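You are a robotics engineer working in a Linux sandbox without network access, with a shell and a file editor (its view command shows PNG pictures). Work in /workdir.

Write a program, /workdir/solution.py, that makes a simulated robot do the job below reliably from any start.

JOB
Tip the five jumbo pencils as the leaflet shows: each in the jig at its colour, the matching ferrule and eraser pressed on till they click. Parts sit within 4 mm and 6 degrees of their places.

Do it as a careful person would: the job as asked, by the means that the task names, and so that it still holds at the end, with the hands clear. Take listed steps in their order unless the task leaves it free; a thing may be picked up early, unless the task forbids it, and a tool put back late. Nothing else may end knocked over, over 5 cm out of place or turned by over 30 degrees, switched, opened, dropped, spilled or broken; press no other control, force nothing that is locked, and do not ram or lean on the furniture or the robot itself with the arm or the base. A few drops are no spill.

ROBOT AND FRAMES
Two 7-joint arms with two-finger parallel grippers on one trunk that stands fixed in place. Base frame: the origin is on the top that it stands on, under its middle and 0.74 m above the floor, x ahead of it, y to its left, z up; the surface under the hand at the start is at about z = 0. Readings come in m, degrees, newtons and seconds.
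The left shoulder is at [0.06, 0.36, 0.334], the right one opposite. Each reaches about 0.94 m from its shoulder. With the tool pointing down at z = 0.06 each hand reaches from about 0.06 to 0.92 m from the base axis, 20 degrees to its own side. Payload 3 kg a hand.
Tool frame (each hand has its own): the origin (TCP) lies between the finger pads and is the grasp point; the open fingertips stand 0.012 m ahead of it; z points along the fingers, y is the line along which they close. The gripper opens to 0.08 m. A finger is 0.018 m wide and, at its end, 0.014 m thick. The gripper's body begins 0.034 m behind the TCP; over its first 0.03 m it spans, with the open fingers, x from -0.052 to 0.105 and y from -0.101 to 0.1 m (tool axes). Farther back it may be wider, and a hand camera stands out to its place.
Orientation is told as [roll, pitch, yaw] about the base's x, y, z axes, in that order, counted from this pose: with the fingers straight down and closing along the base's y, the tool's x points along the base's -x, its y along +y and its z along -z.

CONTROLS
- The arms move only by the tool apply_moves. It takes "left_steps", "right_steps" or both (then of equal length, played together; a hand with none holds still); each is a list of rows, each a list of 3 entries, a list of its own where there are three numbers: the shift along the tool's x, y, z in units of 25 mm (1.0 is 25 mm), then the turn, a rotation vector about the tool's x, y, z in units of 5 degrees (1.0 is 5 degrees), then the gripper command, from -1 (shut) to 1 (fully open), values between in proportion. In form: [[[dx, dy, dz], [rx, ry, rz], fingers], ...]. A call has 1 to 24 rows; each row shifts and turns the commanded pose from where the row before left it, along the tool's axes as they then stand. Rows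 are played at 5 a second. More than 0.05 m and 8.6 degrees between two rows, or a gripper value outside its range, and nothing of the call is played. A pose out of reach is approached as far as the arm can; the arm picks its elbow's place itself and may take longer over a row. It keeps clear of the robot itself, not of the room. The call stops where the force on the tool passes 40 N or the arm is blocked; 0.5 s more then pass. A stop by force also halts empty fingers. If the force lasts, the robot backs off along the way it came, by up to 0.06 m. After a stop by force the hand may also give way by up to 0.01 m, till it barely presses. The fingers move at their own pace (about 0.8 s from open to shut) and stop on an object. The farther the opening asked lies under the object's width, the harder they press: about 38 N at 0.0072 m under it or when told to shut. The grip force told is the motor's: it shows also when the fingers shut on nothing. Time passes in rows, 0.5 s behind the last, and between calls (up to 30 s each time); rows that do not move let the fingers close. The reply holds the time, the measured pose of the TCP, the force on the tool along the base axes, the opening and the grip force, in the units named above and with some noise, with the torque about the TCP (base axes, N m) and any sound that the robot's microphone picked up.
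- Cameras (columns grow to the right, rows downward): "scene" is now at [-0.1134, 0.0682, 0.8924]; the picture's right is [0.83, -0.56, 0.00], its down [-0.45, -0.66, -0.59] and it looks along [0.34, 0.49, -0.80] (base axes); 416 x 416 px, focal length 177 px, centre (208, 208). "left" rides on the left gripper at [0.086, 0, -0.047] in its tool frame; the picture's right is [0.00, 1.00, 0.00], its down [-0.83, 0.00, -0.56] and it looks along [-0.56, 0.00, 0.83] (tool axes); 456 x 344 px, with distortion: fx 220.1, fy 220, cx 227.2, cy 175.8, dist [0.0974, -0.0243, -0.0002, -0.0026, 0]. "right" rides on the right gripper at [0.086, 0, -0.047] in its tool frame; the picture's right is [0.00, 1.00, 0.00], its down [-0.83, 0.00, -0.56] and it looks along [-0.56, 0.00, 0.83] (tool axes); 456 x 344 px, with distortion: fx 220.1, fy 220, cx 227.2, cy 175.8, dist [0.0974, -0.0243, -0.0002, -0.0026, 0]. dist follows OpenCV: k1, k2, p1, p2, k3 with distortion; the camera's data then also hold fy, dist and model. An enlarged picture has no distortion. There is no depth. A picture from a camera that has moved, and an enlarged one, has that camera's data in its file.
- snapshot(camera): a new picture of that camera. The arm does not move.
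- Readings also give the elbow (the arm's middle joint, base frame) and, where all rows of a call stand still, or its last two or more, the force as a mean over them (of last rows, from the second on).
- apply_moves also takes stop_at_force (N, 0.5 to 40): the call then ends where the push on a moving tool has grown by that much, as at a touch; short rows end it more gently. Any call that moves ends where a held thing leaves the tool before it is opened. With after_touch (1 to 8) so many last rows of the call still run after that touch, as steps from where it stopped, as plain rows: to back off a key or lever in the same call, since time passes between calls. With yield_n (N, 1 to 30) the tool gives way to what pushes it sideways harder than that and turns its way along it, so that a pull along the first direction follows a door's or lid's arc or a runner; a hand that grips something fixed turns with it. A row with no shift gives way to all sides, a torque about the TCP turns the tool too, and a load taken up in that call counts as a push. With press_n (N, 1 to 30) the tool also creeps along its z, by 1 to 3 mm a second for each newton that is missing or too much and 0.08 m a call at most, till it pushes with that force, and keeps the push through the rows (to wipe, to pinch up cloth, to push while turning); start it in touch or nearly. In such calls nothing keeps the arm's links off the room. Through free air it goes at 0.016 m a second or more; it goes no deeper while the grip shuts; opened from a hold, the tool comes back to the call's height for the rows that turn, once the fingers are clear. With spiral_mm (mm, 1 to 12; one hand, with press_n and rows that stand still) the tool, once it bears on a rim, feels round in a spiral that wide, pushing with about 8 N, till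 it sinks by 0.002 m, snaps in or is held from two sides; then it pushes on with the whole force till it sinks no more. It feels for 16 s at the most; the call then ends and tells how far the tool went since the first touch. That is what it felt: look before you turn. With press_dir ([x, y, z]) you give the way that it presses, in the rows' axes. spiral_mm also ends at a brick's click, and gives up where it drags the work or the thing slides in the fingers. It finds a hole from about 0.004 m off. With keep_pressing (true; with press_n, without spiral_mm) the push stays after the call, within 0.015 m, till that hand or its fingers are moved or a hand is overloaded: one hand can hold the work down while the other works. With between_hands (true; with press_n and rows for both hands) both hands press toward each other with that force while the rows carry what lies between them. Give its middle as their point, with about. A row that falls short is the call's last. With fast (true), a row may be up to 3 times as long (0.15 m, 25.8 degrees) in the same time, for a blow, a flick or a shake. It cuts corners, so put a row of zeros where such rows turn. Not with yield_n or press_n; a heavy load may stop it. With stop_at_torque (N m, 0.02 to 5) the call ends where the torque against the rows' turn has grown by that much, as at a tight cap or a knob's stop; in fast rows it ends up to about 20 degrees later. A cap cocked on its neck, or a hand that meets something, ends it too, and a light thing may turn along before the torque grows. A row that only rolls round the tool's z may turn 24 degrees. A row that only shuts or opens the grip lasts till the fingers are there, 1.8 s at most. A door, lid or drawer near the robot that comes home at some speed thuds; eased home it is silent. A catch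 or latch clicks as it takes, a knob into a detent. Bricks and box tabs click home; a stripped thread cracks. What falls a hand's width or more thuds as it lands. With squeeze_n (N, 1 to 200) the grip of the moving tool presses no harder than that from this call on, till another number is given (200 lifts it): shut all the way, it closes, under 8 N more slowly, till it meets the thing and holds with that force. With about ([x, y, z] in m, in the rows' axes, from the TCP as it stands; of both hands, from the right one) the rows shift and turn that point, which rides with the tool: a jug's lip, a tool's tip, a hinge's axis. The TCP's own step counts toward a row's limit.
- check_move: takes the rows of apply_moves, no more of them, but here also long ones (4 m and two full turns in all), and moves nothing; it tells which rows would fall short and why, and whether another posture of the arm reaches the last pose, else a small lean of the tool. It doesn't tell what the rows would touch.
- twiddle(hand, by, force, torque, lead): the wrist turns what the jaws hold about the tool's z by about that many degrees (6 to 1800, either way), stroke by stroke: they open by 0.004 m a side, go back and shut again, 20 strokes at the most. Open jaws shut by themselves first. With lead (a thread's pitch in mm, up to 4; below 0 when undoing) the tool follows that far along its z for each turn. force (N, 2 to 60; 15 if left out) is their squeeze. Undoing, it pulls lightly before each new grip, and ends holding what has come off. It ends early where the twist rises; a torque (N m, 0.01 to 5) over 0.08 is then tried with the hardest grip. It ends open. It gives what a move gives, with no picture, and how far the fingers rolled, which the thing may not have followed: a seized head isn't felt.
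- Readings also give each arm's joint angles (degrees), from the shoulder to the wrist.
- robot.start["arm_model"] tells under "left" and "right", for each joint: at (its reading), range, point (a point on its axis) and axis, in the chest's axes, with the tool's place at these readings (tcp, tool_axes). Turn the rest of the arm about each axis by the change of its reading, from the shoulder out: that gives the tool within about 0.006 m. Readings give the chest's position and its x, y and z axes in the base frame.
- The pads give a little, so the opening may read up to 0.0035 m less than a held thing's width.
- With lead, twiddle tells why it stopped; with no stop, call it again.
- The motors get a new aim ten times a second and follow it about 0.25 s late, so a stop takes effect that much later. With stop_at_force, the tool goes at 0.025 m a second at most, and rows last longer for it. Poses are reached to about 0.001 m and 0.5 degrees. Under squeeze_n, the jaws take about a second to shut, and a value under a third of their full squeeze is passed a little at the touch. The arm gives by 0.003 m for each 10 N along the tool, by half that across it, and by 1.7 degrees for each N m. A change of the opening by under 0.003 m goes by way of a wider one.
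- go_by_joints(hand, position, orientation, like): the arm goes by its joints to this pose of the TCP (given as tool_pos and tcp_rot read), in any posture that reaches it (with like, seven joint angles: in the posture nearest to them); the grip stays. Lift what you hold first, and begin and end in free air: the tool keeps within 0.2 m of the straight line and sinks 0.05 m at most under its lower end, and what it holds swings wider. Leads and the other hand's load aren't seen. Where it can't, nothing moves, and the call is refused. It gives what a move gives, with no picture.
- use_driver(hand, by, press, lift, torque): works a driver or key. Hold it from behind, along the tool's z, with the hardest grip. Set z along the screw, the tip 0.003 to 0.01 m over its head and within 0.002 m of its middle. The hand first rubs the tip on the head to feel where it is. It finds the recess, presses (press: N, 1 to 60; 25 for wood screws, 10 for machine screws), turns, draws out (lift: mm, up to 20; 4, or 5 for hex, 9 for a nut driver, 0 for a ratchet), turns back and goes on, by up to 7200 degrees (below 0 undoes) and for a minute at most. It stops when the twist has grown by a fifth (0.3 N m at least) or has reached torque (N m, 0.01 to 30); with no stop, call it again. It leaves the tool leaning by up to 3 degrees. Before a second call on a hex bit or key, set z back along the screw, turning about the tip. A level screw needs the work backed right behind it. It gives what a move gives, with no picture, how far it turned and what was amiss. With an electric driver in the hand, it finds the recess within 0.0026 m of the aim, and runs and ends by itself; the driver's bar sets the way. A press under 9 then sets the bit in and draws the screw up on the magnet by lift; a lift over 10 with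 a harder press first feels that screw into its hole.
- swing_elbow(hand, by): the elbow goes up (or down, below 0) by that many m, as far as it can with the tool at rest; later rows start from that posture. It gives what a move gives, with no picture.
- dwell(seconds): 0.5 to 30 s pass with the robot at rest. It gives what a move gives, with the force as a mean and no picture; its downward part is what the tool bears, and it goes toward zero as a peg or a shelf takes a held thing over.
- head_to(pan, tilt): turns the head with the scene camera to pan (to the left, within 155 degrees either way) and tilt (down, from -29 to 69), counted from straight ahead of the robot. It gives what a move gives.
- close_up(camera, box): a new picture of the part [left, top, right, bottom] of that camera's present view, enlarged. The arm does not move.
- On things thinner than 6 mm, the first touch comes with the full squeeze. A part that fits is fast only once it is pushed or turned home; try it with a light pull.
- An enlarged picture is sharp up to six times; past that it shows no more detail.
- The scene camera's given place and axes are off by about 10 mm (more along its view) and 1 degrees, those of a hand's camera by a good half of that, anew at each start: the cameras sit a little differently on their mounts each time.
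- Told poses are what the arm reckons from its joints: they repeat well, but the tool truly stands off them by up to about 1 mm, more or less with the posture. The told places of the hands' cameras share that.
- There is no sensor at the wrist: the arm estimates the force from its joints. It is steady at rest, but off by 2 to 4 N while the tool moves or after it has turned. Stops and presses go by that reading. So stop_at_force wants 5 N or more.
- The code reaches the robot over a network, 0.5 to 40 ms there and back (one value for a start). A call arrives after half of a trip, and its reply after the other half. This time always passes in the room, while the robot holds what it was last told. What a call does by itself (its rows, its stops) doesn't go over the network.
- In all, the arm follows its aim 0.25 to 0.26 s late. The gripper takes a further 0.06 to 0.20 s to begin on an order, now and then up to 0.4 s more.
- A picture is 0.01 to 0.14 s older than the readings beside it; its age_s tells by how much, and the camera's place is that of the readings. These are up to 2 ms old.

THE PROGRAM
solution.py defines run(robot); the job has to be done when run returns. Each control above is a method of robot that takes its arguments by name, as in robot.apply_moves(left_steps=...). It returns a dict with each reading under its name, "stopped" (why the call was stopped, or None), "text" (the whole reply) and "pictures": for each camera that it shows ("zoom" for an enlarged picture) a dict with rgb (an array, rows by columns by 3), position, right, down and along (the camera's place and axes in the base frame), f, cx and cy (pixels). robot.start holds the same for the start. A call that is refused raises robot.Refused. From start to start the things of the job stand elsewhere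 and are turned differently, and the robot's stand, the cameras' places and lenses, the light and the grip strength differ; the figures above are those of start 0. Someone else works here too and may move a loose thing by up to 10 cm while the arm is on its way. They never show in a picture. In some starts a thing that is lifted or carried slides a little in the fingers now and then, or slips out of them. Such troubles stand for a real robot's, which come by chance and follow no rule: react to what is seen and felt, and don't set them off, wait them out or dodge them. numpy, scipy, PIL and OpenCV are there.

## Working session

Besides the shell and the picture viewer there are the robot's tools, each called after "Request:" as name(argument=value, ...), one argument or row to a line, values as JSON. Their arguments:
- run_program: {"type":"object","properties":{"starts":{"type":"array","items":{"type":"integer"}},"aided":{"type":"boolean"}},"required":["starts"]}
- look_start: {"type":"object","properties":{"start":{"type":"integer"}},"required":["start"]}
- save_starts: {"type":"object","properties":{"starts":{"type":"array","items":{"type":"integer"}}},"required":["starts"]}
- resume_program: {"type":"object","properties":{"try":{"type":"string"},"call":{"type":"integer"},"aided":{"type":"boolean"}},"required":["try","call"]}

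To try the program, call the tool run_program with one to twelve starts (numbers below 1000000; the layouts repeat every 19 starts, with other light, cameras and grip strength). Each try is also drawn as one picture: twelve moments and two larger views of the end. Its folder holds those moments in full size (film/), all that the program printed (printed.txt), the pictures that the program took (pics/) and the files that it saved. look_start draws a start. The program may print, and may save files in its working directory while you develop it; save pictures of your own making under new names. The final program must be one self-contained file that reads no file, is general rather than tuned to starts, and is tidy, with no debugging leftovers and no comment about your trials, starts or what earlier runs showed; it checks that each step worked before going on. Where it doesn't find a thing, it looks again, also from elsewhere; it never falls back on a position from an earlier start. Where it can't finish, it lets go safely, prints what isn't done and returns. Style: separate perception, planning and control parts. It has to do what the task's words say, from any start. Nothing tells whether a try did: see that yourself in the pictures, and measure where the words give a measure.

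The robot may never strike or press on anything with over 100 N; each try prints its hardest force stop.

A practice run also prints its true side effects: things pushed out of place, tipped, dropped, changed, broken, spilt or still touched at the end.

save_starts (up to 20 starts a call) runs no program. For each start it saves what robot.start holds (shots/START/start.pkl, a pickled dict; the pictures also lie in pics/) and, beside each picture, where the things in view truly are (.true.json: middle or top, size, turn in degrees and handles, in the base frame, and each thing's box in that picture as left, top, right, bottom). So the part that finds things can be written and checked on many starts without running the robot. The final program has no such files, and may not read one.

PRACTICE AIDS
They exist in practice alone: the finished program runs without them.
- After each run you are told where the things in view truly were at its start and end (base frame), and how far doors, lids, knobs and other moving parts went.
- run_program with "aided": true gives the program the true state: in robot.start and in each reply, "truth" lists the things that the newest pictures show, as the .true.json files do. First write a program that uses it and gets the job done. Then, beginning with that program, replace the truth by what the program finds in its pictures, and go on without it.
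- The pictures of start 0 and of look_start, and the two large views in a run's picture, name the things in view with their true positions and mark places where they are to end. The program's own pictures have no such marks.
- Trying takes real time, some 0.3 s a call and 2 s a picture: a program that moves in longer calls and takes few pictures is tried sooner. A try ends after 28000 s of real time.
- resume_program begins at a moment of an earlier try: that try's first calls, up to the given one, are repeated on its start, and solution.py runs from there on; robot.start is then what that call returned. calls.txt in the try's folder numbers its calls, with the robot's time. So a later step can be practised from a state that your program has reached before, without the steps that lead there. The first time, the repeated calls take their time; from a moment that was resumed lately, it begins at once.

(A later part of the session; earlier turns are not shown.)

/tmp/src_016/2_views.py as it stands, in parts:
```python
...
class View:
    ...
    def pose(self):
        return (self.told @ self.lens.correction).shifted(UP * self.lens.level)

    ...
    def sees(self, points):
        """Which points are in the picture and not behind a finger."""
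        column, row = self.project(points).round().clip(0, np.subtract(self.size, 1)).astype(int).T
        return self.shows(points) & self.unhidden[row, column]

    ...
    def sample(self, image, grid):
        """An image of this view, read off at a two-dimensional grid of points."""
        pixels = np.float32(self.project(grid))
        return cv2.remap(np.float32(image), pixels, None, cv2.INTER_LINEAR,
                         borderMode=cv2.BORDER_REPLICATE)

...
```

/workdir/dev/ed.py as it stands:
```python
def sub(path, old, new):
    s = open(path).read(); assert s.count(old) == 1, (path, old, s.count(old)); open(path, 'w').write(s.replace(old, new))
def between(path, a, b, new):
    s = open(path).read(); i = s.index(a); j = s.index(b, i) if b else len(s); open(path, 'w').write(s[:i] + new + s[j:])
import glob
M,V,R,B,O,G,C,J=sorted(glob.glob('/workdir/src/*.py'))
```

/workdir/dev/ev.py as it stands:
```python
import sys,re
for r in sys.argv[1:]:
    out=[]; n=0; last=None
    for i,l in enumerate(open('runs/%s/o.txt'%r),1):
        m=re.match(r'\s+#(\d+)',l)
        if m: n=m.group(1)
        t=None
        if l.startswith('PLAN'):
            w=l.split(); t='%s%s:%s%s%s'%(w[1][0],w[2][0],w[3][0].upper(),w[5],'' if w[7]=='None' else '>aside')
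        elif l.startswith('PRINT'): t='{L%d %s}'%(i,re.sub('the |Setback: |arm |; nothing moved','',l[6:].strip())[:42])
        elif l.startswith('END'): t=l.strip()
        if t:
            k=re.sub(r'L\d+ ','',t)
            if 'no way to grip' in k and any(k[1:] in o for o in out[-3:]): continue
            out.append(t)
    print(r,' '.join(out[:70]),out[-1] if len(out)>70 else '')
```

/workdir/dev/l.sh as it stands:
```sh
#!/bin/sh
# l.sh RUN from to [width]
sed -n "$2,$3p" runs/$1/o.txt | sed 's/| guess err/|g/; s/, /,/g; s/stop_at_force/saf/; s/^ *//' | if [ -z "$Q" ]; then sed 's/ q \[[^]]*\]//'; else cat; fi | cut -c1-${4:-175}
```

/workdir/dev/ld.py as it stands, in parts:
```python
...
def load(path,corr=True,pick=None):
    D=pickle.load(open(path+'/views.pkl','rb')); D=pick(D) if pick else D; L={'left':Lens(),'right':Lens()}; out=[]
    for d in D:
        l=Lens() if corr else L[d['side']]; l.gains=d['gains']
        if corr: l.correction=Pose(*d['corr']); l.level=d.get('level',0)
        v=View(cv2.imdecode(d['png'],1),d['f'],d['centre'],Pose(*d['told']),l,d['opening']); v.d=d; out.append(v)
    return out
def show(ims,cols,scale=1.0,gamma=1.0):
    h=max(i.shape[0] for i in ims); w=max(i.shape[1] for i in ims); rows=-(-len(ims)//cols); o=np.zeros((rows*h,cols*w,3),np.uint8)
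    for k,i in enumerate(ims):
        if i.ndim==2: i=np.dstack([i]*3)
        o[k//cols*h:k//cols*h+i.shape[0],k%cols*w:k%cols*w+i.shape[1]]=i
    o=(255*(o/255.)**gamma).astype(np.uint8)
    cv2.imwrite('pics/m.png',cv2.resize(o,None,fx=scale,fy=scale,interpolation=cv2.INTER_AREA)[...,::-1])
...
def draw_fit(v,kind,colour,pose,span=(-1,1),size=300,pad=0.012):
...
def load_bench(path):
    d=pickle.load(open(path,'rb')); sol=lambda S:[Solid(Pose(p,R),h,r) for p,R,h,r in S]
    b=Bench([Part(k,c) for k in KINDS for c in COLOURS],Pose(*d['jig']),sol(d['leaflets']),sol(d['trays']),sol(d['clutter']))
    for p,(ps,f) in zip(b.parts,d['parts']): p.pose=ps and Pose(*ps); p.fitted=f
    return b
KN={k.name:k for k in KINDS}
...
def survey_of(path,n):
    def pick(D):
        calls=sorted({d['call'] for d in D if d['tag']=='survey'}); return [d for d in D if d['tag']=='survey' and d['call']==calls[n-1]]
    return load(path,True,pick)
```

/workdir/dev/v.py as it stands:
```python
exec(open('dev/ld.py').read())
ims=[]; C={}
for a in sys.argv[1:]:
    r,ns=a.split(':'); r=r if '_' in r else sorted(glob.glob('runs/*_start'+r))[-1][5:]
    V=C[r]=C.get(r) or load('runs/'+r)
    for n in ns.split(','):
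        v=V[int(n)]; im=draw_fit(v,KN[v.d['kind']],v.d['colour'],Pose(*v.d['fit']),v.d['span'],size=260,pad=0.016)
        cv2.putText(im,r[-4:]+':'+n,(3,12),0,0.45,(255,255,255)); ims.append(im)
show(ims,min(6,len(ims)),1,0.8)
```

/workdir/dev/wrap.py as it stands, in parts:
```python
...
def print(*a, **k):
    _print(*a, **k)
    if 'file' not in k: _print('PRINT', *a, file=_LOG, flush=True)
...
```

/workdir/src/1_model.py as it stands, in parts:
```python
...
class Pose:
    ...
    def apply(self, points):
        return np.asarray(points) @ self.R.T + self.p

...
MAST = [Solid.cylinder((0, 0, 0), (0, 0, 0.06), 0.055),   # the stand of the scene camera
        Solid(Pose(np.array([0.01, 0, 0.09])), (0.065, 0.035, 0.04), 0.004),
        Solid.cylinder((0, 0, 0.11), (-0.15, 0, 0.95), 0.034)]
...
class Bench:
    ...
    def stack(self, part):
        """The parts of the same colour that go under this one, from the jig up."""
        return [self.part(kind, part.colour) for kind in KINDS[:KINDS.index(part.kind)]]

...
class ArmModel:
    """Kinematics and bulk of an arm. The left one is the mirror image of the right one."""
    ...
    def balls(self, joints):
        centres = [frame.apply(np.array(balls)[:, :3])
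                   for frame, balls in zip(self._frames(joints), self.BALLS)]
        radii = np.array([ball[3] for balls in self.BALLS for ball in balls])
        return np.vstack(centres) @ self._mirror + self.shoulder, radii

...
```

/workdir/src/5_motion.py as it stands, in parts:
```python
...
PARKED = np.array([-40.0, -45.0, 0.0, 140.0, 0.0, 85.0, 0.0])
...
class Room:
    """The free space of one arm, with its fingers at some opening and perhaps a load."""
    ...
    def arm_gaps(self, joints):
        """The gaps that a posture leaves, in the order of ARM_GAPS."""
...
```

View /workdir/pics/m.png

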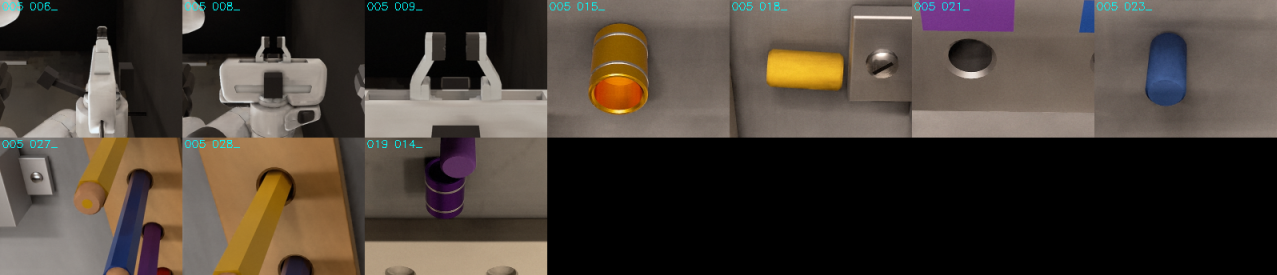

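```bash
cd /workdir && rm pics/m.png; python - <<'EOF'
exec(open('dev/ld.py').read())
ims=[]
for r in ('021_start43','021_start51'):
    V=survey_of('runs/'+r,1); b=load_bench('runs/%s/bench1.pkl'%r)
    s=min(b.leaflets[::2],key=lambda s:abs(s.pose.p[1]-b.jig.p[1]))
    u=np.arange(0.22,-0.22,-0.0005); w=np.arange(0.15,-0.15,-0.0005)
    G=s.pose.apply(np.stack([np.zeros((len(w),len(u))),*np.meshgrid(u,w)],-1))
    v=max(V,key=lambda v:v.sees(G[::20,::20].reshape(-1,3)).sum()-30*abs(v.pose.p[1]-s.pose.p[1]))
    ims.append(v.sample(v.rgb,G).astype(np.uint8))
show(ims,2,1,0.7)
EOF
ls runs/020_start0 runs/020_start0/pics runs/018_start0/pics runs/017_start0/pics | head -60
```

```text
runs/017_start0/pics:
000_left.json
000_left.png
000_right.json
000_right.png
000_scene.json
000_scene.png
017_zoom.json
017_zoom.png

runs/018_start0/pics:
000_left.json
000_left.png
000_right.json
000_right.png
000_scene.json
000_scene.png
014_zoom.json
014_zoom.png

runs/020_start0:
calls.txt
film
film.png
o.txt
pics
printed.txt
solution.py
views.pkl

runs/020_start0/pics:
000_left.json
000_left.png
000_right.json
000_right.png
000_scene.json
000_scene.png
```

View /workdir/pics/m.png

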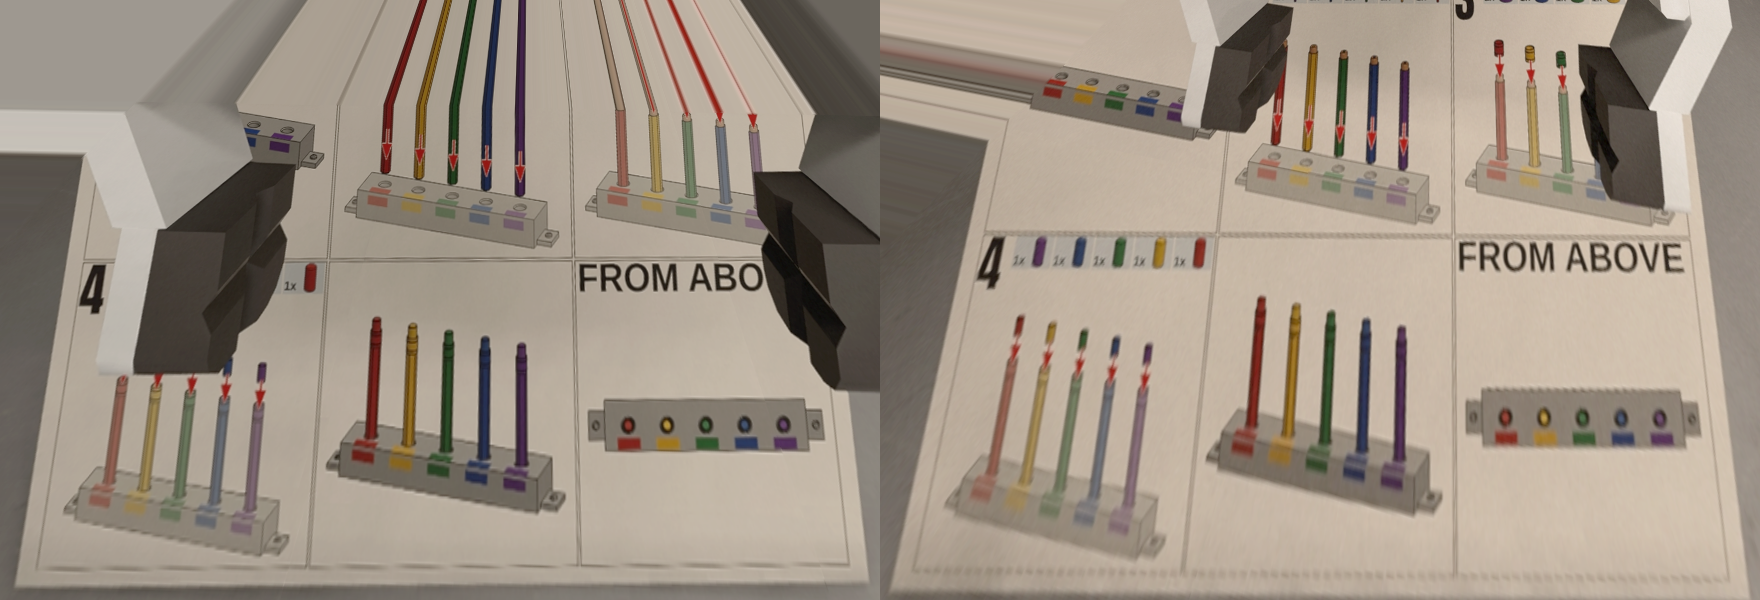

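```bash
cd /workdir && cat > dev/t15.py <<'EOF'
import pickle,re,sys,glob,numpy as np
for r in sys.argv[1:]:
    L=open(r+'/o.txt').read().split('\n'); D=pickle.load(open(r+'/views.pkl','rb'))
    lv={d['side'][0]:round(d.get('level',0)*1000,1) for d in D if d['tag']!='survey'}; del D
    for i,l in enumerate(L):
        if l.startswith('> pick'):
            g=next((x for x in L[i:i+40] if re.search(r'\] 0\.0(09|10)\d* ',x)),''); name=l
        if l.startswith('> mount') and 'eraser' in name:
            j=i+1
            while j<len(L) and not L[j].startswith(('>','PLAN')): j+=1
            seg=[x for x in L[i:j] if "force': 7" in x or 'press_n' in x]
            P=lambda x:re.search(r'ap (\w) \S+ \[.*?, .*?, (.*?)\] \[.*?, (.*?), .*F \[.*?, .*?, (.*?)\]',x).groups()
            if seg and g: print(r[5:],name.split()[3],P(g)[0],'lv',lv[P(g)[0]],'slant',P(seg[0])[2],'gz',P(g)[1],' '.join('%s/%s%s'%(P(x)[1],P(x)[3],'*' if 'snap' in x else '') for x in seg))
EOF
python dev/t15.py runs/021_* runs/016_*
```

```text
021_start38 yellow l lv 0.5 slant 11.7 gz 0.0227 0.1692/0.7 0.1678/7.7*
021_start38 blue l lv 0.5 slant 24.7 gz 0.0242 0.1699/0.7*
021_start38 red l lv 0.5 slant 47.8 gz 0.0271 0.1724/1.2*
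021_start39 red r lv -0.9 slant -11.9 gz 0.0232 0.1696/3.4 0.1685/9.6*
021_start39 green l lv 0.9 slant -24.8 gz 0.0243 0.1691/2.5*
021_start39 blue r lv -0.9 slant 11.9 gz 0.0233 0.1692/-0.2*
021_start39 purple l lv 0.9 slant -11.9 gz 0.0225 0.1673/1.8*
021_start40 yellow r lv -0.4 slant 0.2 gz 0.0217 0.1668/0.7*
021_start40 blue r lv -0.4 slant -25.3 gz 0.024 0.1692/2.0*
021_start40 purple r lv -0.4 slant 11.9 gz 0.0232 0.1687/2.4*
021_start40 red r lv -0.4 slant -11.8 gz 0.0231 0.1681/0.0 0.1674/7.1 0.1672/11.7 0.1671/15.1
021_start43 red r lv -0.9 slant -0.1 gz 0.0207 0.1663/1.2 0.1662/8.1 0.1661/12.5 0.166/14.5
021_start43 yellow l lv 0.6 slant 0.4 gz 0.021 0.1737/-2.5
021_start43 yellow l lv 0.6 slant 0.5 gz 0.021 0.1669/5.7 0.1668/8.3 0.1667/9.4 0.1666/14.8
021_start43 blue l lv 0.6 slant 38.3 gz 0.0261 0.1713/5.5*
021_start43 purple r lv -0.9 slant 48.1 gz 0.0279 0.1735/1.9*
021_start46 red l lv 1.0 slant 0.2 gz 0.0219 0.1674/4.3*
021_start46 yellow l lv 1.0 slant -12.0 gz 0.0235 0.1688/1.3*
021_start46 green r lv -0.9 slant 0.0 gz 0.0223 0.1676/1.0*
021_start46 blue l lv 1.0 slant 11.5 gz 0.022 0.1687/2.5 0.1676/7.6*
021_start46 purple r lv -0.9 slant 47.4 gz 0.0263 0.1731/-0.5 0.1716/8.3*
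021_start51 blue l lv 0.6 slant 11.8 gz 0.0235 0.1698/1.3 0.1686/6.3*
021_start51 purple l lv 0.6 slant 0.4 gz 0.0224 0.1682/2.4*
016_start39 eraser r lv -0.9 slant -11.7 gz 0.0229 0.169/1.0 0.1674/8.0*
016_start39 eraser l lv 0.8 slant -12.0 gz 0.0224 0.1686/4.3 0.1675/9.3*
016_start39 eraser l lv 0.8 slant 0.0 gz 0.022 0.1682/1.5 0.167/7.4*
016_start39 eraser l lv 0.8 slant -11.5 gz 0.0232 0.1695/0.8 0.1683/7.8*
016_start39 eraser l lv 0.8 slant -47.2 gz 0.0157 0.1718/1.5 0.1713/9.7 0.165/8.5 0.1641/16.6
016_start42 eraser l lv 1.1 slant -11.6 gz 0.0233 0.1763/-0.4 0.1686/8.2*
016_start42 eraser l lv 1.1 slant 11.8 gz 0.0224 0.1686/0.5 0.1673/6.6*
016_start42 eraser l lv 1.1 slant -0.2 gz 0.0226 0.1687/0.2*
016_start42 eraser r lv -0.9 slant 11.8 gz 0.0237 0.1695/3.7 0.1687/8.4*
016_start42 eraser l lv 1.1 slant -12.0 gz 0.0227 0.168/1.5*
016_start46 eraser l lv 0.9 slant 0.0 gz 0.0214 0.1682/0.0 0.1668/8.0*
016_start46 eraser l lv 0.9 slant -12.3 gz 0.0224 0.1687/2.1 0.1673/8.2*
016_start46 eraser r lv -0.9 slant 0.3 gz 0.0213 0.1679/1.1 0.1662/7.7*
016_start46 eraser l lv 0.9 slant 12.1 gz 0.0231 0.1694/1.5 0.1682/8.0*
016_start46 eraser r lv -0.9 slant 41.8 gz 0.0268 0.1805/1.8 0.18/7.6 0.1798/11.8 0.1785/14.7
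```

```bash
cd /workdir && for r in 38 40 46 51; do echo == $r; grep -n -B1 "REFUSED" runs/021_start$r/o.txt | python -c "
import sys,re
for k,l in enumerate(sys.stdin):
    if k>14: break
    if l.startswith('--'): continue
    l=re.sub(r'(\.\d{3})\d+',r'\1',l.strip()); l=re.sub(r'(\d\d)\.\d+',r'\1',l); l=l.replace(', ',',').replace('go_by_joints ',''); print(re.sub(r' F \[.*','',l)[:330])
"; done; grep -n "check" runs/021_start51/o.txt | cut -c1-330 | head -4
```

```text
== 38
872-   #1692 go l 1398 [0.419,0.837,0.296] [33,12,-28] q [-26,2,-28,132,-46,20,-45]
873:   #1693 REFUSED it found no way there; nothing moved {'hand': 'left','position': [0.320,0.794,0.211],'orientation': [-14,34,-134],'like': [-44,1.938,-24,141,-99,0.243,-99]}
943-   #1863 go l 1517 [0.429,0.722,0.285] [32,9.7,-43] q [-1,-13,-47,146,-59,18,-43]
944:   #1864 REFUSED it found no way there; nothing moved {'hand': 'left','position': [0.330,0.731,0.217],'orientation': [-12,34,-141],'like': [-32,-5.621,-33,148,-105,-0.671,-98]}
1024-   #2054 go l 1654 [0.430,0.721,0.285] [32,9.1,-43] q [0,-14,-48,146,-59,18,-43]
1025:   #2055 REFUSED it found no way there; nothing moved {'hand': 'left','position': [0.331,0.730,0.217],'orientation': [-12,34,-140],'like': [-32,-5.668,-33,148,-105,-0.870,-98]}
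1104-   #2244 go l 1791 [0.430,0.722,0.286] [32,9.2,-43] q [-4,-13,-44,146,-58,18,-44]
1105:   #2245 REFUSED it found no way there; nothing moved {'hand': 'left','position': [0.330,0.731,0.217],'orientation': [-12,34,-141],'like': [-34,-5.477,-31,148,-105,-0.900,-98]}
== 40
517-> mount right cpu 198
518:   #803 REFUSED it found no way there; nothing moved {'hand': 'right','position': [0.490,-0.181,0.456],'orientation': [2.798,67,-178],'like': [-10,-41,24,152,-76,2.360,-86]}
521-> mount right cpu 198
522:   #804 REFUSED it found no way there; nothing moved {'hand': 'right','position': [0.490,-0.181,0.456],'orientation': [2.798,67,-178],'like': [-10,-41,24,152,-76,2.360,-86]}
525-> mount right cpu 198
526:   #805 REFUSED it found no way there; nothing moved {'hand': 'right','position': [0.490,-0.181,0.456],'orientation': [2.798,67,-178],'like': [-10,-41,24,152,-76,2.360,-86]}
529-> mount right cpu 198
530:   #806 REFUSED it found no way there; nothing moved {'hand': 'right','position': [0.490,-0.181,0.456],'orientation': [2.798,67,-178],'like': [-10,-41,24,152,-76,2.360,-86]}
535-> set_down right cpu 199
536:   #808 REFUSED it found no way there; nothing moved {'hand': 'right','position': [0.555,-0.011,0.498],'orientation': [-57,38,129],'like': [-13,-16,39,127,-66,1.360,-54]}
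== 46
547-   #617 go l 759 [0.239,-0.117,0.252] [-2.9,2.9,-173] q [-16,10,88,130,-17,54,-91]
548:   #618 REFUSED it found no way there; nothing moved {'hand': 'left','position': [0.305,-0.083,0.334],'orientation': [-2.544e-14,-11,110],'like': [-19,-0.334,80,116,-1.475,75,-188]}
== 51
338-   #616 go r 552 [0.382,-0.110,0.301] [15,3.1,75] q [21,-15,12,137,13,71,-49]
339:   #617 REFUSED it found no way there; nothing moved {'hand': 'right','position': [0.146,0.196,0.274],'orientation': [6.869e-13,-24,140],'like': [54,2.554,22,128,32,42,-86]}
420-   #864 go r 709 [0.197,0.15,0.316] [1.7,45,-127] q [17,-22,56,150,-33,2,-122]
421:   #865 REFUSED it found no way there; nothing moved {'hand': 'right','position': [0.143,0.195,0.314],'orientation': [-5.088e-14,38,-120],'like': [27,-10,52,141,-29,10,-131]}
171:   check right hand would fall short: row 1, 2, 3, 4, 5, 6, 7, 8 (row 1: the arm would meet the other arm; short by 0.01 m and 0.0 degrees; another posture of the arm reaches the last pose)
300:   check right hand would fall short: row 2 (row 2: the arm would meet the other arm; short by 0.019 m and 0.0 degrees; another posture of the arm reaches the last pose)
380:   check right hand would fall short: row 2, 3, 4, 5, 6, 7, 8 (row 2: the arm would meet the other arm; short by 0.006 m and 0.0 degrees; another posture of the arm reaches the last pose)
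462:   check right hand would fall short: row 2, 3, 4, 5, 6, 7, 8 (row 2: the arm would meet the other arm; short by 0.019 m and 0.0 degrees; another posture of the arm reaches the last pose)
```

```bash
cd /workdir && python - <<'EOF'
exec(open('dev/ld.py').read())
import re
st=pickle.load(open(glob.glob('shots/*/start.pkl')[0],'rb'))
print(st['arm_model']['left']['range'])
M={s:ArmModel(st['arm_model'][s],st['chest position']) for s in('left','right')}
ok=[];bad=set()
for f in glob.glob('runs/01[3-9]*/o.txt')+glob.glob('runs/02*/o.txt'):
    for l in open(f):
        m=re.search(r' (go|ap) (\w) .* q (\[.*?\])',l)
        if m: ok.append((m[2],tuple(eval(m[3]))))
        m=re.search(r"REFUSED.*'hand': '(\w+)'.*'like': (\[.*?\])",l)
        if m: bad.add((f[5:16],m[1],tuple(np.round(eval(m[2])).astype(int).tolist())))
for r,s,q in sorted(bad):
    o=M['left' if s=='right' else 'right']; R=Room(M[s],MAST,o.balls(PARKED),0.026); print(r,s,q,(R.arm_gaps(np.array(q,float))*1000).round())
print(len(ok)); L=sorted({(q[5],q[4]//10*10,q[6]//10*10) for s,q in ok if q[5]<12}); print(L)
EOF
```

```text
[[-164.0, 164.0], [-99.0, 99.0], [-164.0, 164.0], [6.0, 174.0], [-164.0, 164.0], [-33.0, 179.0], [-209.0, 119.0]]
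016_start42 right (24, -16, 55, 135, 7, 45, -146) [ 14.  66. 259.  26.]
016_start42 right (41, -11, 38, 135, -1, 45, 40) [ 32.  64. 270.  26.]
016_start51 right (55, 3, 22, 128, 32, 42, -86) [103.  65. 303.  31.]
021_start38 left (-45, 2, -24, 142, -99, 0, -99) [269.  74. 186. 474.]
021_start38 left (-34, -5, -32, 149, -105, -1, -98) [273.  74. 140. 461.]
021_start38 left (-33, -6, -33, 149, -105, -1, -98) [279.  74. 139. 459.]
021_start38 left (-32, -6, -33, 149, -106, -1, -98) [278.  74. 139. 459.]
021_start40 right (-31, -3, 67, 109, -109, 3, 24) [217.  74. 326. 317.]
021_start40 right (-19, -38, 30, 154, -58, -11, -56) [131.  70. 120. 317.]
021_start40 right (-18, -1, 55, 131, -70, -11, -30) [227.  70. 220. 296.]
021_start40 right (-17, -37, 24, 152, -62, -11, -56) [145.  70. 135. 329.]
021_start40 right (-17, -17, 43, 132, -69, -3, 8) [178.  79. 224. 343.]
021_start40 right (-15, -43, 29, 148, -68, 7, -94) [134.  75. 150. 324.]
021_start40 right (-14, -35, 24, 156, -90, -6, -74) [154.  72. 111. 338.]
021_start40 right (-14, -17, 40, 128, -66, 1, -55) [182.  72. 248. 347.]
021_start40 right (-11, -41, 25, 152, -76, 2, -86) [151.  76. 130. 340.]
021_start40 right (-11, -41, 25, 153, -76, 2, -86) [151.  76. 125. 340.]
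021_start40 right (-10, -30, 39, 143, -59, -1, -58) [153.  71. 172. 323.]
021_start40 right (-6, -39, 19, 154, -88, 0, -78) [172.  73. 127. 360.]
021_start46 left (-19, 0, 81, 116, -1, 76, -188) [184.  64. 341. 141.]
021_start51 right (27, -10, 52, 142, -29, 10, -131) [ 18.  72. 193.  26.]
021_start51 right (54, 3, 23, 128, 32, 42, -86) [103.  65. 302.  31.]
10785
[(-25, -130, -40), (-24, -130, -40), (-19, -140, -120), (-13, -150, -190), (-12, -150, -190), (-12, 0, -40), (-12, 40, -40), (-11, -50, -180), (-11, 10, 70), (-11, 40, -40), (-10, -80, 50), (-10, -50, -130), (-9, 0, -40), (-9, 10, -40), (-8, -20, -50), (-8, -10, 20), (-7, -20, -50), (-7, -10, 0), (-7, -10, 20), (-7, 0, 20), (-6, -50, -130), (-6, -40, -190), (-6, -40, -180), (-6, -20, -50), (-6, -10, 0), (-6, 10, 70), (-5, -40, -190), (-5, -20, -50), (-5, -20, -40), (-5, -10, 20), (-4, -100, 70), (-4, -90, 70), (-4, -50, -140), (-4, -40, -190), (-4, -20, -50), (-4, -20, -40), (-4, -10, 0), (-4, 40, -40), (-3, -50, -130), (-3, -10, 20), (-3, 0, 20), (-3, 30, -40), (-2, -110, 80), (-2, -20, -50), (-2, -10, 0), (-2, 10, -80), (-1, 0, -40), (0, -80, 50), (1, -90, -100), (1, -10, 0), (1, -10, 10), (1, 10, -80), (1, 10, -40), (2, -90, -80), (2, -40, -130), (2, -10, 10), (2, 0, -10), (2, 10, -80), (2, 10, -20), (2, 10, 90), (2, 20, -30), (2, 30, -30), (2, 110, 20), (2, 120, 20), (3, -80, -120), (3, 0, 0), (3, 10, -40), (3, 10, 70), (3, 120, 10), (4, -60, 70), (4, -10, 0), (4, 10, -40), (4, 130, 0), (5, -10, 0), (5, 130, 0), (6, -30, -10), (7, -60, 70), (7, -30, -60), (7, -30, 100), (7, -20, 90), (7, 0, 90), (7, 10, 90), (8, -40, -90), (8, -40, -80), (8, -30, -60), (8, 0, -190), (8, 0, 0), (8, 10, 80), (9, -40, -180), (9, -40, -90), (9, -40, -80), (9, -30, -10), (10, -40, -180), (10, -40, -90), (10, -30, -190), (10, -30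, -10), (10, -20, -70), (10, -10, 30), (10, 0, -80), (11, -50, -150), (11, -40, -190), (11, -40, -180), (11, -30, -180), (11, -30, -90), (11, -20, -60), (11, -10, 10), (11, -10, 40), (11, 0, -80)]
```

```bash
cd /workdir && python dev/ev.py 021_start40 021_start51 | cut -c1-1100; dev/l.sh 021_start40 226 304 150 | grep -v "n1 .* pencil  match"
```

```text
021_start40 re:L0.8>aside pe:R1.4>aside rp:R1.2 yp:R5.3 gp:R0.5 {L253 Trying again: right stopped: stopped in ro} {L265 Trying again: right stopped: stopped in ro} {L276 Trying again: right stopped: stopped in ro} {L285 right stopped: stopped in row 5 (right han} {L302 green pencil is not where it was} pp:R0.9 bp:R0.6 gp:R6.6>aside {L414 no free way for arm} gp:R2.8>aside gp:R8.6 {L520 Trying again: right refused: it found no w} {L524 Trying again: right refused: it found no w} {L528 Trying again: right refused: it found no w} {L532 right refused: it found no way there} {L538 Trying again: right refused: it found no w} {L542 Trying again: right refused: it found no w} {L546 right refused: it found no way there} {L551 Trying again: right refused: it found no w} {L555 Trying again: right refused: it found no w} {L559 right refused: it found no way there} {L564 Trying again: right refused: it found no w} {L568 Trying again: right refused: it found no w} {L572 right refused: it found no way there} {L577 Trying again: right refused: it found no w} {L581 Trying again: right refused: it fou
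021_start51 gf:L3.9>aside rp:R1.6 yp:R2.8 {L173 right does not reach down} gp:R0.7 bp:R5.0 pp:R1.6 yp:R4.4 {L302 right does not reach down} yp:R4.5 {L341 right refused: it found no way there} yp:R5.1 {L382 right does not reach down} yp:R6.1 {L423 right refused: it found no way there} yp:R6.4 {L464 right does not reach down} rf:R6.3 gf:L6.3 {L574 Trying again: green ferrule did not go hom} {L592 Trying again: green ferrule did not go hom} bf:L2.5 pf:L2.5 {L690 there is no way to grip green ferrule} re:R2.7 {L896 red eraser is not where it was} be:L2.3 pe:L2.7 yf:L1.2>aside {L1036 there is no way to grip red eraser} yp:L4.2>aside yp:R1.5 yf:L2.4 {L1293 left stopped: stopped (left hand): held th} yf:R7.5 {L1363 there is no way to grip green ferrule} {L1397 there is no way to grip yellow ferrule} {L1727 there is no way to grip red eraser} {L1932 Not fitted, or not seen in place: yellow f} END real 6273 cpu 1383 sim 3564.3 
PLAN green pencil right cost 0.5 place None cpu 1.1
> pick right green pencil cpu 113
#344 go r 372.3 [0.2701,0.1459,0.3179] [8.5,-8.4,42.7] F [-0.4,-1.2,1.3] 0.0259 {'dq': 1.1}  
#345 go r 374.0 [0.3461,0.1825,0.3096] [0.0,0.0,9.9] F [-0.3,0.8,1.0] 0.0259 {'dq': 3.3}  
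#346 ap r 374.7 [0.346,0.1824,0.3098] [0.0,-0.1,10.0] F [-0.4,0.1,0.3] 0.0259   
#349 ap r 377.2 [0.3451,0.1802,0.1564] [0.0,-0.1,10.1] F [0.4,0.3,1.6] 0.0259   
#350 ap r 378.1 [0.3451,0.1802,0.1564] [0.0,-0.1,10.0] F [0.1,0.2,1.9] 0.0259   
fit v30 n2 green pencil  match 0.88 moved [0.2,0.1,-0.6] err [-0.9,0.4,-0.3] tilt 0.1/0 |g [-1.3,0.1,-0.9] tilt 0.4/0
#352 ap r 379.2 [0.3451,0.1812,0.1563] [0.0,-0.1,10.1] F [-0.4,0.1,0.7] 0.0259   
#353 ap r 381.9 [0.3451,0.1817,0.1277] [0.0,-0.1,10.0] F [0.0,0.4,0.8] 0.0259 {'saf': 9}  
#354 ap r 383.4 [0.3451,0.1817,0.1277] [0.1,0.4,10.0] F [-0.3,1.0,1.2] 0.0128   
#355 ap r 385.4 [0.3453,0.1812,0.1581] [0.1,0.4,10.0] F [0.7,-0.2,-2.8] 0.0135 {'saf': 20}  
#356 ap r 387.7 [0.3449,0.1824,0.3102] [0.1,-0.2,10.1] F [0.9,-0.8,-1.3] 0.0094   
fit v31 n1 green pencil HELD match 0.77 moved [5.2,-0.2,2.0] err [4.2,1.0,24.4] tilt 2.9/1 |g [0.0,1.1,26.4] tilt 0.8/1
> mount right cpu 113
#358 go r 390.7 [0.2554,0.0212,0.313] [-0.2,-3.2,89.9] F [-0.1,-0.8,-2.2] 0.0094 {'dq': 1.4}  
#359 ap r 391.4 [0.2555,0.0213,0.3129] [-0.2,-3.2,89.9] F [-0.3,-0.8,-2.5] 0.0094   
#361 ap r 393.6 [0.2543,0.0202,0.1882] [0.4,-3.1,89.9] F [0.3,-1.6,0.6] 0.0094   
fit v32 n1 green pencil HELD match 0.76 moved [0.5,0.1,1.1] err [5.3,0.3,23.1] tilt 0.1/4 |g [4.9,0.1,24.3] tilt 0.4/4
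#363 ap r 394.6 [0.2552,0.0211,0.1891] [-0.1,-3.1,89.9] F [-0.9,-2.9,-1.3] 0.0094   
#364 ap r 396.2 [0.256,0.0213,0.1823] [-0.1,-3.1,89.9] F [0.8,1.4,1.6] 0.0094 {'saf': 9} stopped in row 5 (right hand): the force on the tool changed 
!! MISHAP in mount the right arm stopped: stopped in row 5 (right hand): the force on the tool changed by as much as was asked; the commanded pose now
#365 ap r 398.2 [0.2548,0.0214,0.2121] [-0.1,-3.1,89.9] F [-0.3,-0.2,-1.9] 0.0094 {'saf': 20}  
#366 ap r 400.1 [0.2557,0.0207,0.3134] [-0.1,-3.1,89.9] F [-0.4,-0.9,-2.3] 0.0094   
PRINT Trying again: the right arm stopped: stopped in row 5 (right hand): the force on the tool changed by as much as was asked; the commanded pose no
> mount right cpu 113
#367 go r 402.8 [0.2566,0.0199,0.3159] [-0.5,-0.3,164.8] F [-1.0,0.1,-0.3] 0.0094 {'dq': 1.0}  
#368 go r 405.4 [0.2551,0.0193,0.3142] [0.1,-2.9,-120.2] F [-0.6,0.9,0.2] 0.0094 {'dq': 1.1}  
#369 ap r 406.1 [0.255,0.0193,0.3142] [0.1,-2.9,-120.2] F [-0.5,0.9,0.0] 0.0094   
#371 ap r 408.3 [0.2534,0.0184,0.1888] [0.1,-3.1,-119.8] F [-0.6,0.2,-0.7] 0.0094   
fit v33 n1 green pencil HELD match 0.69 moved [0.6,0.6,0.7] err [7.1,0.4,22.2] tilt 0.2/3 |g [6.6,-0.2,22.9] tilt 0.1/3
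#373 ap r 409.3 [0.2553,0.0187,0.1903] [-0.1,-3.8,-119.8] F [-1.5,-1.3,-0.8] 0.0094   
#374 ap r 410.9 [0.2553,0.0192,0.1822] [-0.1,-3.8,-119.8] F [1.7,0.7,3.1] 0.0094 {'saf': 9} stopped in row 6 (right hand): the force on the tool chang
!! MISHAP in mount the right arm stopped: stopped in row 6 (right hand): the force on the tool changed by as much as was asked; the commanded pose now
#375 ap r 412.9 [0.2543,0.0188,0.2121] [-0.1,-3.8,-119.7] F [-1.1,1.5,-3.8] 0.0094 {'saf': 20}  
#376 ap r 414.8 [0.255,0.0182,0.3145] [-0.2,-2.8,-120.6] F [-0.6,0.7,-2.6] 0.0094   
PRINT Trying again: the right arm stopped: stopped in row 6 (right hand): the force on the tool changed by as much as was asked; the commanded pose no
> mount right cpu 114
#377 go r 418.2 [0.2545,0.0215,0.3148] [0.0,-3.5,130.2] F [-0.4,1.1,-2.6] 0.0094 {'dq': 0.8}  
#378 ap r 418.9 [0.2545,0.0215,0.3147] [0.1,-3.5,130.2] F [-0.8,0.7,-2.6] 0.0094   
#380 ap r 421.1 [0.2541,0.0209,0.1895] [-0.2,-3.2,129.7] F [-2.6,0.7,0.1] 0.0094   
fit v34 n1 green pencil HELD match 0.48 moved [-0.2,1.1,-0.9] err [6.3,0.4,23.6] tilt 0.7/4 |g [6.5,-0.8,22.7] tilt 0.2/4
#382 ap r 422.1 [0.2539,0.0209,0.1906] [0.2,-3.5,130.2] F [-1.2,-0.3,-0.8] 0.0094   
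#383 ap r 423.7 [0.2544,0.0219,0.1823] [0.2,-3.5,130.2] F [-0.6,-0.2,-0.1] 0.0094 {'saf': 9} stopped in row 5 (right hand): the force on the tool chan
!! MISHAP in mount the right arm stopped: stopped in row 5 (right hand): the force on the tool changed by as much as was asked; the commanded pose now
#384 ap r 425.7 [0.2543,0.0218,0.2128] [0.2,-3.5,130.2] F [-0.5,-0.5,-1.4] 0.0094 {'saf': 20}  
#385 ap r 427.6 [0.2534,0.0213,0.3146] [0.0,-3.6,130.2] F [0.6,0.7,-0.3] 0.0094   
PRINT Trying again: the right arm stopped: stopped in row 5 (right hand): the force on the tool changed by as much as was asked; the commanded pose no
> mount right cpu 114
#386 go r 430.7 [0.2568,0.0215,0.3143] [-0.1,-3.2,50.2] F [0.3,-0.4,-0.6] 0.0094 {'dq': 1.0}  
#387 ap r 431.4 [0.2568,0.0215,0.3142] [-0.1,-3.2,50.2] F [0.8,0.1,0.1] 0.0094   
#389 ap r 433.6 [0.256,0.0217,0.1905] [0.2,-3.4,49.7] F [1.6,-0.2,0.6] 0.0094   
fit v35 n1 green pencil HELD match 0.71 moved [-0.4,1.4,-0.4] err [5.1,0.5,23.1] tilt 0.6/4 |g [5.4,-0.8,22.7] tilt 0.2/4
#391 ap r 434.6 [0.2561,0.0206,0.1893] [0.0,-3.6,50.0] F [1.8,0.8,-1.3] 0.0094   
#392 ap r 436.3 [0.2556,0.0204,0.1821] [0.0,-3.6,50.0] F [-1.1,-0.3,0.4] 0.0094 {'saf': 9} stopped in row 5 (right hand): the force on the tool change
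!! MISHAP in mount the right arm stopped: stopped in row 5 (right hand): the force on the tool changed by as much as was asked; the commanded pose now
PRINT Setback: the right arm stopped: stopped in row 5 (right hand): the force on the tool changed by as much as was asked; the commanded pose now lie
> look_again cpu 114
#393 ap r 438.2 [0.2552,0.0199,0.2127] [0.0,-3.7,50.1] F [1.8,1.0,-1.4] 0.0094 {'saf': 20}  
#394 ap r 440.1 [0.2573,0.0226,0.314] [-0.3,-2.8,50.1] F [0.6,1.5,-0.6] 0.0094   
> set_down right cpu 114
#395 go r 444.3 [0.3727,-0.0838,0.3171] [-0.1,0.6,124.8] F [-1.7,1.2,0.3] 0.0094 {'dq': 0.5}  
#396 go r 447.4 [0.4385,-0.2197,0.3146] [0.2,-3.2,-160.3] F [-1.4,-0.1,-0.4] 0.0094 {'dq': 2.9}  
#397 ap r 448.1 [0.4384,-0.2196,0.3146] [0.2,-3.2,-160.3] F [-1.4,-0.1,-0.5] 0.0094   
fit v36 n1 green pencil HELD match 0.29 moved [-1.3,-0.0,0.6] err [5.5,-1.0,22.7] tilt 1.2/4 |g [6.5,-1.0,23.2] tilt 0.2/4
#400 ap r 450.5 [0.4388,-0.2195,0.1572] [-0.3,-3.3,-159.8] F [-2.6,-0.7,1.8] 0.0094   
#401 ap r 453.2 [0.4387,-0.2189,0.1464] [-0.3,-3.3,-159.8] F [3.2,0.7,-0.2] 0.0094 {'saf': 7} stopped in row 11 (right hand): the force on the tool ch
#402 ap r 454.7 [0.4387,-0.2189,0.1463] [-0.3,-3.3,-159.8] F [3.2,0.7,-1.4] 0.0263   
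#403 ap r 456.6 [0.4384,-0.2191,0.1767] [-0.3,-3.2,-159.8] F [-0.6,-0.3,-1.2] 0.0263 {'saf': 20}  
!! MISHAP in set_down the green pencil is not where it was
#405 ap r 458.7 [0.4393,-0.2191,0.2065] [-0.3,-3.2,-159.8] F [0.1,-0.2,0.2] 0.0263 {'saf': 20}  
#406 ap r 460.6 [0.4378,-0.2194,0.3143] [0.2,-3.2,-160.1] F [-0.6,-0.1,-0.4] 0.0263   
PRINT Setback: the green pencil is not where it was
> look_again cpu 115
> survey cpu 115
```

```bash
cd /workdir && for r in runs/015_* runs/016_*; do echo "$r: $(grep -n '^> pick\|MISHAP' $r/o.txt | sed 's/> pick //; s/ cpu.*//; s/!! MISHAP in //' | cut -c1-60 | tr '\n' '|' | sed 's/[0-9]*:\(left\|right\) //g' | cut -c1-700)"; done; dev/l.sh 021_start51 1283 1294 190
```

```text
runs/015_start22: 116:red pencil right|148:yellow pencil right|172:mount the yellow pencil did not go in|
runs/015_start23: 115:red pencil right|152:yellow pencil right|166:pick the right arm fell short|
runs/016_start38: 104:red eraser right|133:red eraser left|165:green eraser left|193:red pencil left|222:yellow pencil left|251:green pencil left|281:blue pencil left|296:pick the blue pencil has shifted in the fingers|333:purple pencil left|366:blue pencil left|394:red ferrule left|432:yellow ferrule left|471:green ferrule left|510:blue ferrule right|547:purple ferrule right|577:mount the purple ferrule did not go home|582:set_down there is no room to put the purple ferrule down|
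runs/016_start39: 103:red pencil right|134:yellow pencil right|164:green pencil right|194:blue pencil right|225:purple pencil right|258:red ferrule left|287:mount the red pencil is not where it was|330:yellow ferrule left|370:green ferrule left|411:blue ferrule left|444:purple ferrule left|477:red ferrule right|515:red eraser right|548:green eraser left|586:blue eraser left|624:purple eraser left|664:yellow eraser left|695:mount the yellow eraser did not go home|700:set_down there is no room to put the yellow eraser down|
runs/016_start40: 101:red eraser left|131:purple eraser right|162:red pencil right|192:yellow pencil right|223:green pencil right|255:blue pencil right|283:purple pencil right|313:red ferrule left|355:yellow ferrule right|394:green ferrule left|425:mount the green pencil is not where it was|428:set_down there is no room to put the green ferrule down|
runs/016_start42: 110:red pencil right|141:yellow pencil right|173:green pencil right|203:blue pencil right|205:pick the right arm refused: it found no way there; nothi|239:purple pencil right|271:blue pencil right|273:pick the right arm refused: it found no way there; nothi|307:blue pencil right|340:red ferrule left|382:yellow ferrule left|426:green ferrule left|462:blue ferrule left|499:purple ferrule left|536:red eraser left|570:yellow eraser left|603:green eraser left|647:blue eraser right|688:purple eraser left|
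runs/016_start46: 108:red pencil right|140:yellow pencil right|173:green pencil left|209:blue pencil left|239:purple pencil left|269:red ferrule left|308:yellow ferrule right|352:green ferrule left|398:blue ferrule left|436:purple ferrule left|472:red eraser left|507:yellow eraser left|548:green eraser right|593:blue eraser left|633:purple eraser right|669:mount the purple eraser did not go home|678:set_down the purple eraser has shifted in the fingers|
runs/016_start51: 116:red pencil right|150:yellow pencil right|154:pick the right arm does not reach down|188:green pencil right|227:blue pencil right|255:purple pencil right|287:yellow pencil right|289:pick the right arm refused: it found no way there; nothi|323:yellow pencil right|355:red ferrule left|365:pick the left arm does not reach down|398:yellow ferrule left|437:blue ferrule left|472:purple ferrule left|485:pick the purple ferrule slipped out|
#2865 ap l 2191.4 [0.1809,-0.0994,0.0468] [-0.1,0.0,0.1] F [0.7,-3.8,-0.5] 0.0266   
#2866 ap l 2194.1 [0.1805,-0.0993,0.017] [0.2,0.0,-0.2] F [-1.0,-0.5,1.7] 0.0266 {'saf': 9}  
#2867 ap l 2195.8 [0.1805,-0.0992,0.0169] [0.2,0.0,-0.2] F [-0.9,-0.6,1.8] 0.013   
#2868 ap l 2197.8 [0.1802,-0.0989,0.0475] [0.3,0.0,-0.2] F [-0.4,0.5,-1.8] 0.013 {'saf': 20}  
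#2869 ap l 2200.3 [0.1789,-0.0989,0.2098] [-0.1,0.0,0.1] F [0.8,1.2,-2.1] 0.013   
fit v263 n1 yellow ferrule HELD match 0.99 moved [0.0,0.2,-0.3] err [-1.1,1.1,-1.7] tilt 0.1/0 |g [-1.1,0.9,-2.0] tilt 0.1/0
> mount left cpu 715
#2871 go l 2202.8 [0.2607,-0.0191,0.2078] [2.6,-0.1,-53.0] F [-0.2,2.2,-1.3] 0.0 {'dq': 2.9} stopped (left hand): the held thing left the tool; the commanded pose is now the measured one ['h
!! MISHAP in mount the left arm stopped: stopped (left hand): the held thing left the tool; the commanded pose is now the measured one
#2872 ap l 2204.5 [0.2607,-0.0191,0.2078] [2.6,-0.1,-53.0] F [-0.1,2.3,-1.2] 0.026   
PRINT Setback: the left arm stopped: stopped (left hand): the held thing left the tool; the commanded pose is now the measured one
> look_again cpu 715
```

```bash
cd /workdir && dev/l.sh 021_start38 238 246 150| grep fit; dev/l.sh 021_start38 310 318 150 | grep fit; dev/l.sh 021_start43 322 331 150 | grep fit;  dev/l.sh 021_start51 886 896 150 | grep fit; dev/l.sh 021_start51 548 612 150 | grep "HELD\|n2\|saf': 7\|press"; grep -c . runs/020_start0/calls.txt; grep -h press runs/01[789]_start0/calls.txt runs/020_start0/calls.txt | cut -c1-200 | head
```

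```text
fit v37 n1 blue pencil  match 0.31 moved [0.2,-0.2,0.2] err [-0.0,-0.4,-0.7] tilt 0.6/0 |g [-0.2,-0.3,-0.7] tilt 0.6/0
fit v37 n1 blue pencil  match 0.31 moved [0.2,-0.2,0.2] err [-0.0,-0.4,-0.7] tilt 0.6/0 |g [-0.2,-0.3,-0.7] tilt 0.6/0
fit v38 n1 blue pencil  match 0.30 moved [0.4,0.4,0.2] err [0.5,0.1,-0.7] tilt 0.7/0 |g [-0.0,-0.4,-0.7] tilt 0.6/0
fit v54 n1 blue pencil  match 0.38 moved [0.3,-0.1,0.2] err [0.1,-0.1,-0.4] tilt 0.9/0 |g [-0.3,0.2,-0.4] tilt 0.6/0
fit v54 n1 blue pencil  match 0.38 moved [0.3,-0.1,0.2] err [0.1,-0.1,-0.4] tilt 0.9/0 |g [-0.3,0.2,-0.4] tilt 0.6/0
fit v55 n1 blue pencil  match 0.26 moved [-0.6,0.0,-0.4] err [-1.2,0.0,-0.5] tilt 0.6/0 |g [0.1,-0.1,-0.4] tilt 0.9/0
fit v44 n1 red ferrule  match 0.84 moved [0.8,0.4,0.2] err [1.3,-0.4,-0.7] tilt 0.0/0 |g [0.6,-0.8,-0.6] tilt 0.0/0
fit v44 n1 red ferrule  match 0.84 moved [0.8,0.4,0.2] err [1.3,-0.4,-0.7] tilt 0.0/0 |g [0.6,-0.8,-0.6] tilt 0.0/0
fit v45 n1 red ferrule  match 0.00 moved [0.0,0.0,0.0]  | guess 
fit v175 n1 red eraser  match 1.00 moved [-0.4,0.4,0.1] err [-0.8,0.6,-0.6] tilt 0.0/0 |g [-0.4,0.2,-0.6] tilt 0.0/0
fit v175 n1 red eraser  match 1.00 moved [-0.4,0.4,0.1] err [-0.8,0.6,-0.6] tilt 0.0/0 |g [-0.4,0.2,-0.6] tilt 0.0/0
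fit v176 n1 red eraser  match 0.00 moved [0.0,0.0,0.0] err [-13.2,-65.9,5.4] tilt 0.0/90 |g [-13.2,-65.9,5.4] tilt 0.0/90
fit v96 n2 green ferrule  match 0.93 moved [-0.0,0.1,0.1] err [0.1,-0.4,-1.7] tilt 89.8/90 |g [0.1,-0.5,-1.6] tilt 89.5/90
fit v97 n1 green ferrule HELD match 0.95 moved [0.2,0.1,0.4] err [0.6,-0.4,-2.6] tilt 91.0/89 |g [0.2,-0.6,-2.3] tilt 91.0/89
fit v99 n2 green pencil  match 0.90 moved [-0.4,0.2,0.7] err [-2.0,0.4,-0.2] tilt 0.0/0 |g [-1.2,0.2,-0.2] tilt 0.0/0
fit v100 n1 green ferrule HELD match 0.94 moved [0.2,0.2,-0.1] err [-2.5,0.2,0.4] tilt 0.2/180 |g [-2.6,-0.0,0.5] tilt 0.1/180
#1171 ap l 944.4 [0.3089,0.01,0.1634] [0.0,-63.7,120.2] F [-0.5,-0.1,2.0] 0.0124 {'saf': 7} stopped in row 7 (left hand): the force on the tool change
fit v102 n1 green ferrule HELD match 0.94 moved [0.1,0.1,-0.0] err [-3.0,0.6,-0.4] tilt 0.3/180 |g [-3.0,0.5,-0.3] tilt 0.2/180
#1186 ap l 960.5 [0.3007,0.0095,0.1632] [-0.3,-63.6,70.3] F [-0.3,-0.5,1.9] 0.0124 {'saf': 7} stopped in row 6 (left hand): the force on the tool chan
fit v104 n2 green pencil  match 0.90 moved [-0.2,0.1,0.3] err [-1.6,0.5,-0.3] tilt 0.1/0 |g [-1.3,0.5,-0.3] tilt 0.0/0
fit v105 n1 green ferrule HELD match 0.94 moved [0.1,0.2,-0.1] err [-2.0,0.2,0.5] tilt 0.1/179 |g [-2.2,0.0,0.6] tilt 0.1/179
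#1203 ap l 978.6 [0.3083,0.0121,0.1555] [-0.7,-63.6,120.6] F [-0.5,0.4,4.7] 0.0124 {'saf': 7}  
#1204 ap l 981.5 [0.3087,0.0117,0.1553] [-0.8,-63.7,120.7] F [-0.3,0.3,7.4] 0.0124 {'press_n': 8}  
#1205 ap l 984.4 [0.309,0.0121,0.1551] [-0.8,-63.7,120.7] F [-0.2,0.6,11.2] 0.0124 {'press_n': 12}  
#1206 ap l 987.3 [0.3088,0.0116,0.1548] [-0.8,-63.8,120.7] F [-0.5,-0.2,16.5] 0.0124 {'press_n': 15}  
38
```

```bash
cd /workdir && python - <<'EOF'
exec(open('dev/ed.py').read())
open('dev/v.py','w').write('''exec(open('dev/ld.py').read())
ims=[]
for a in sys.argv[1:]:
    r,ns=a.split(':'); r=r if '_' in r else sorted(glob.glob('runs/*_start'+r))[-1][5:]; ns=[int(n) for n in ns.split(',')]
    for n,v in zip(ns,load('runs/'+r,True,lambda D:[D[n] for n in ns])):
        im=draw_fit(v,KN[v.d['kind']],v.d['colour'],Pose(*v.d['fit']),v.d['span'],size=260,pad=0.016)
        cv2.putText(im,r[-4:]+':%d'%n,(3,12),0,0.45,(255,255,255)); ims.append(im)
show(ims,min(6,len(ims)),1,0.8)
''')
EOF
rm -f pics/m.png; python dev/v.py 38:37,38,54,55 51:98,99,100,101,102 40:31,33,27; dev/l.sh 021_start51 560 592 150 | grep -v " go \|n1 green pencil"
```

```text
#1163 ap l 936.8 [0.3097,0.0103,0.1938] [-0.2,-63.6,120.1] F [-1.5,-4.6,1.4] 0.0124   
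#1164 ap l 937.8 [0.323,0.0171,0.194] [-0.2,-63.6,120.1] F [-1.8,-5.3,0.6] 0.0124   
#1166 ap l 939.0 [0.2968,0.0029,0.1936] [-0.2,-63.6,120.1] F [-1.7,-3.5,1.5] 0.0124   
fit v99 n2 green pencil  match 0.90 moved [-0.4,0.2,0.7] err [-2.0,0.4,-0.2] tilt 0.0/0 |g [-1.2,0.2,-0.2] tilt 0.0/0
fit v100 n1 green ferrule HELD match 0.94 moved [0.2,0.2,-0.1] err [-2.5,0.2,0.4] tilt 0.2/180 |g [-2.6,-0.0,0.5] tilt 0.1/180
#1169 ap l 940.0 [0.3085,0.0117,0.1936] [0.1,-63.6,120.1] F [-2.0,-3.9,1.3] 0.0124   
#1170 ap l 942.5 [0.3084,0.0106,0.1686] [0.0,-63.6,120.1] F [0.6,-0.6,0.7] 0.0124 {'saf': 9}  
#1171 ap l 944.4 [0.3089,0.01,0.1634] [0.0,-63.7,120.2] F [-0.5,-0.1,2.0] 0.0124 {'saf': 7} stopped in row 7 (left hand): the force on the tool change
#1172 ap l 946.3 [0.3091,0.0111,0.1928] [0.0,-63.6,120.1] F [-0.9,-0.6,-1.5] 0.0124 {'saf': 20}  
#1173 ap l 947.2 [0.3104,0.0112,0.2121] [0.0,-63.6,120.2] F [-0.7,0.1,-0.5] 0.0124   
> mount left cpu 277
#1178 ap l 953.3 [0.3012,0.0105,0.2125] [0.1,-63.9,69.8] F [-0.3,1.2,0.1] 0.0124   
#1180 ap l 954.3 [0.3,0.0094,0.1931] [-0.3,-63.6,70.3] F [1.2,-0.3,0.5] 0.0124   
#1181 ap l 955.2 [0.3,0.0093,0.1932] [-0.2,-63.6,70.3] F [1.1,-0.2,0.4] 0.0124   
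fit v102 n1 green ferrule HELD match 0.94 moved [0.1,0.1,-0.0] err [-3.0,0.6,-0.4] tilt 0.3/180 |g [-3.0,0.5,-0.3] tilt 0.2/180
#1184 ap l 956.2 [0.3013,0.0092,0.1932] [-0.2,-63.6,70.3] F [0.8,-0.2,0.2] 0.0124   
#1185 ap l 958.8 [0.3003,0.0102,0.168] [-0.2,-63.6,70.3] F [0.4,0.3,-1.2] 0.0124 {'saf': 9}  
#1186 ap l 960.5 [0.3007,0.0095,0.1632] [-0.3,-63.6,70.3] F [-0.3,-0.5,1.9] 0.0124 {'saf': 7} stopped in row 6 (left hand): the force on the tool chan
#1187 ap l 962.4 [0.3005,0.0103,0.193] [-0.2,-63.6,70.3] F [-1.1,0.1,0.4] 0.0124 {'saf': 20}  
#1188 ap l 963.4 [0.3015,0.0107,0.2124] [0.1,-64.0,70.0] F [-0.1,0.3,-0.9] 0.0124   
```

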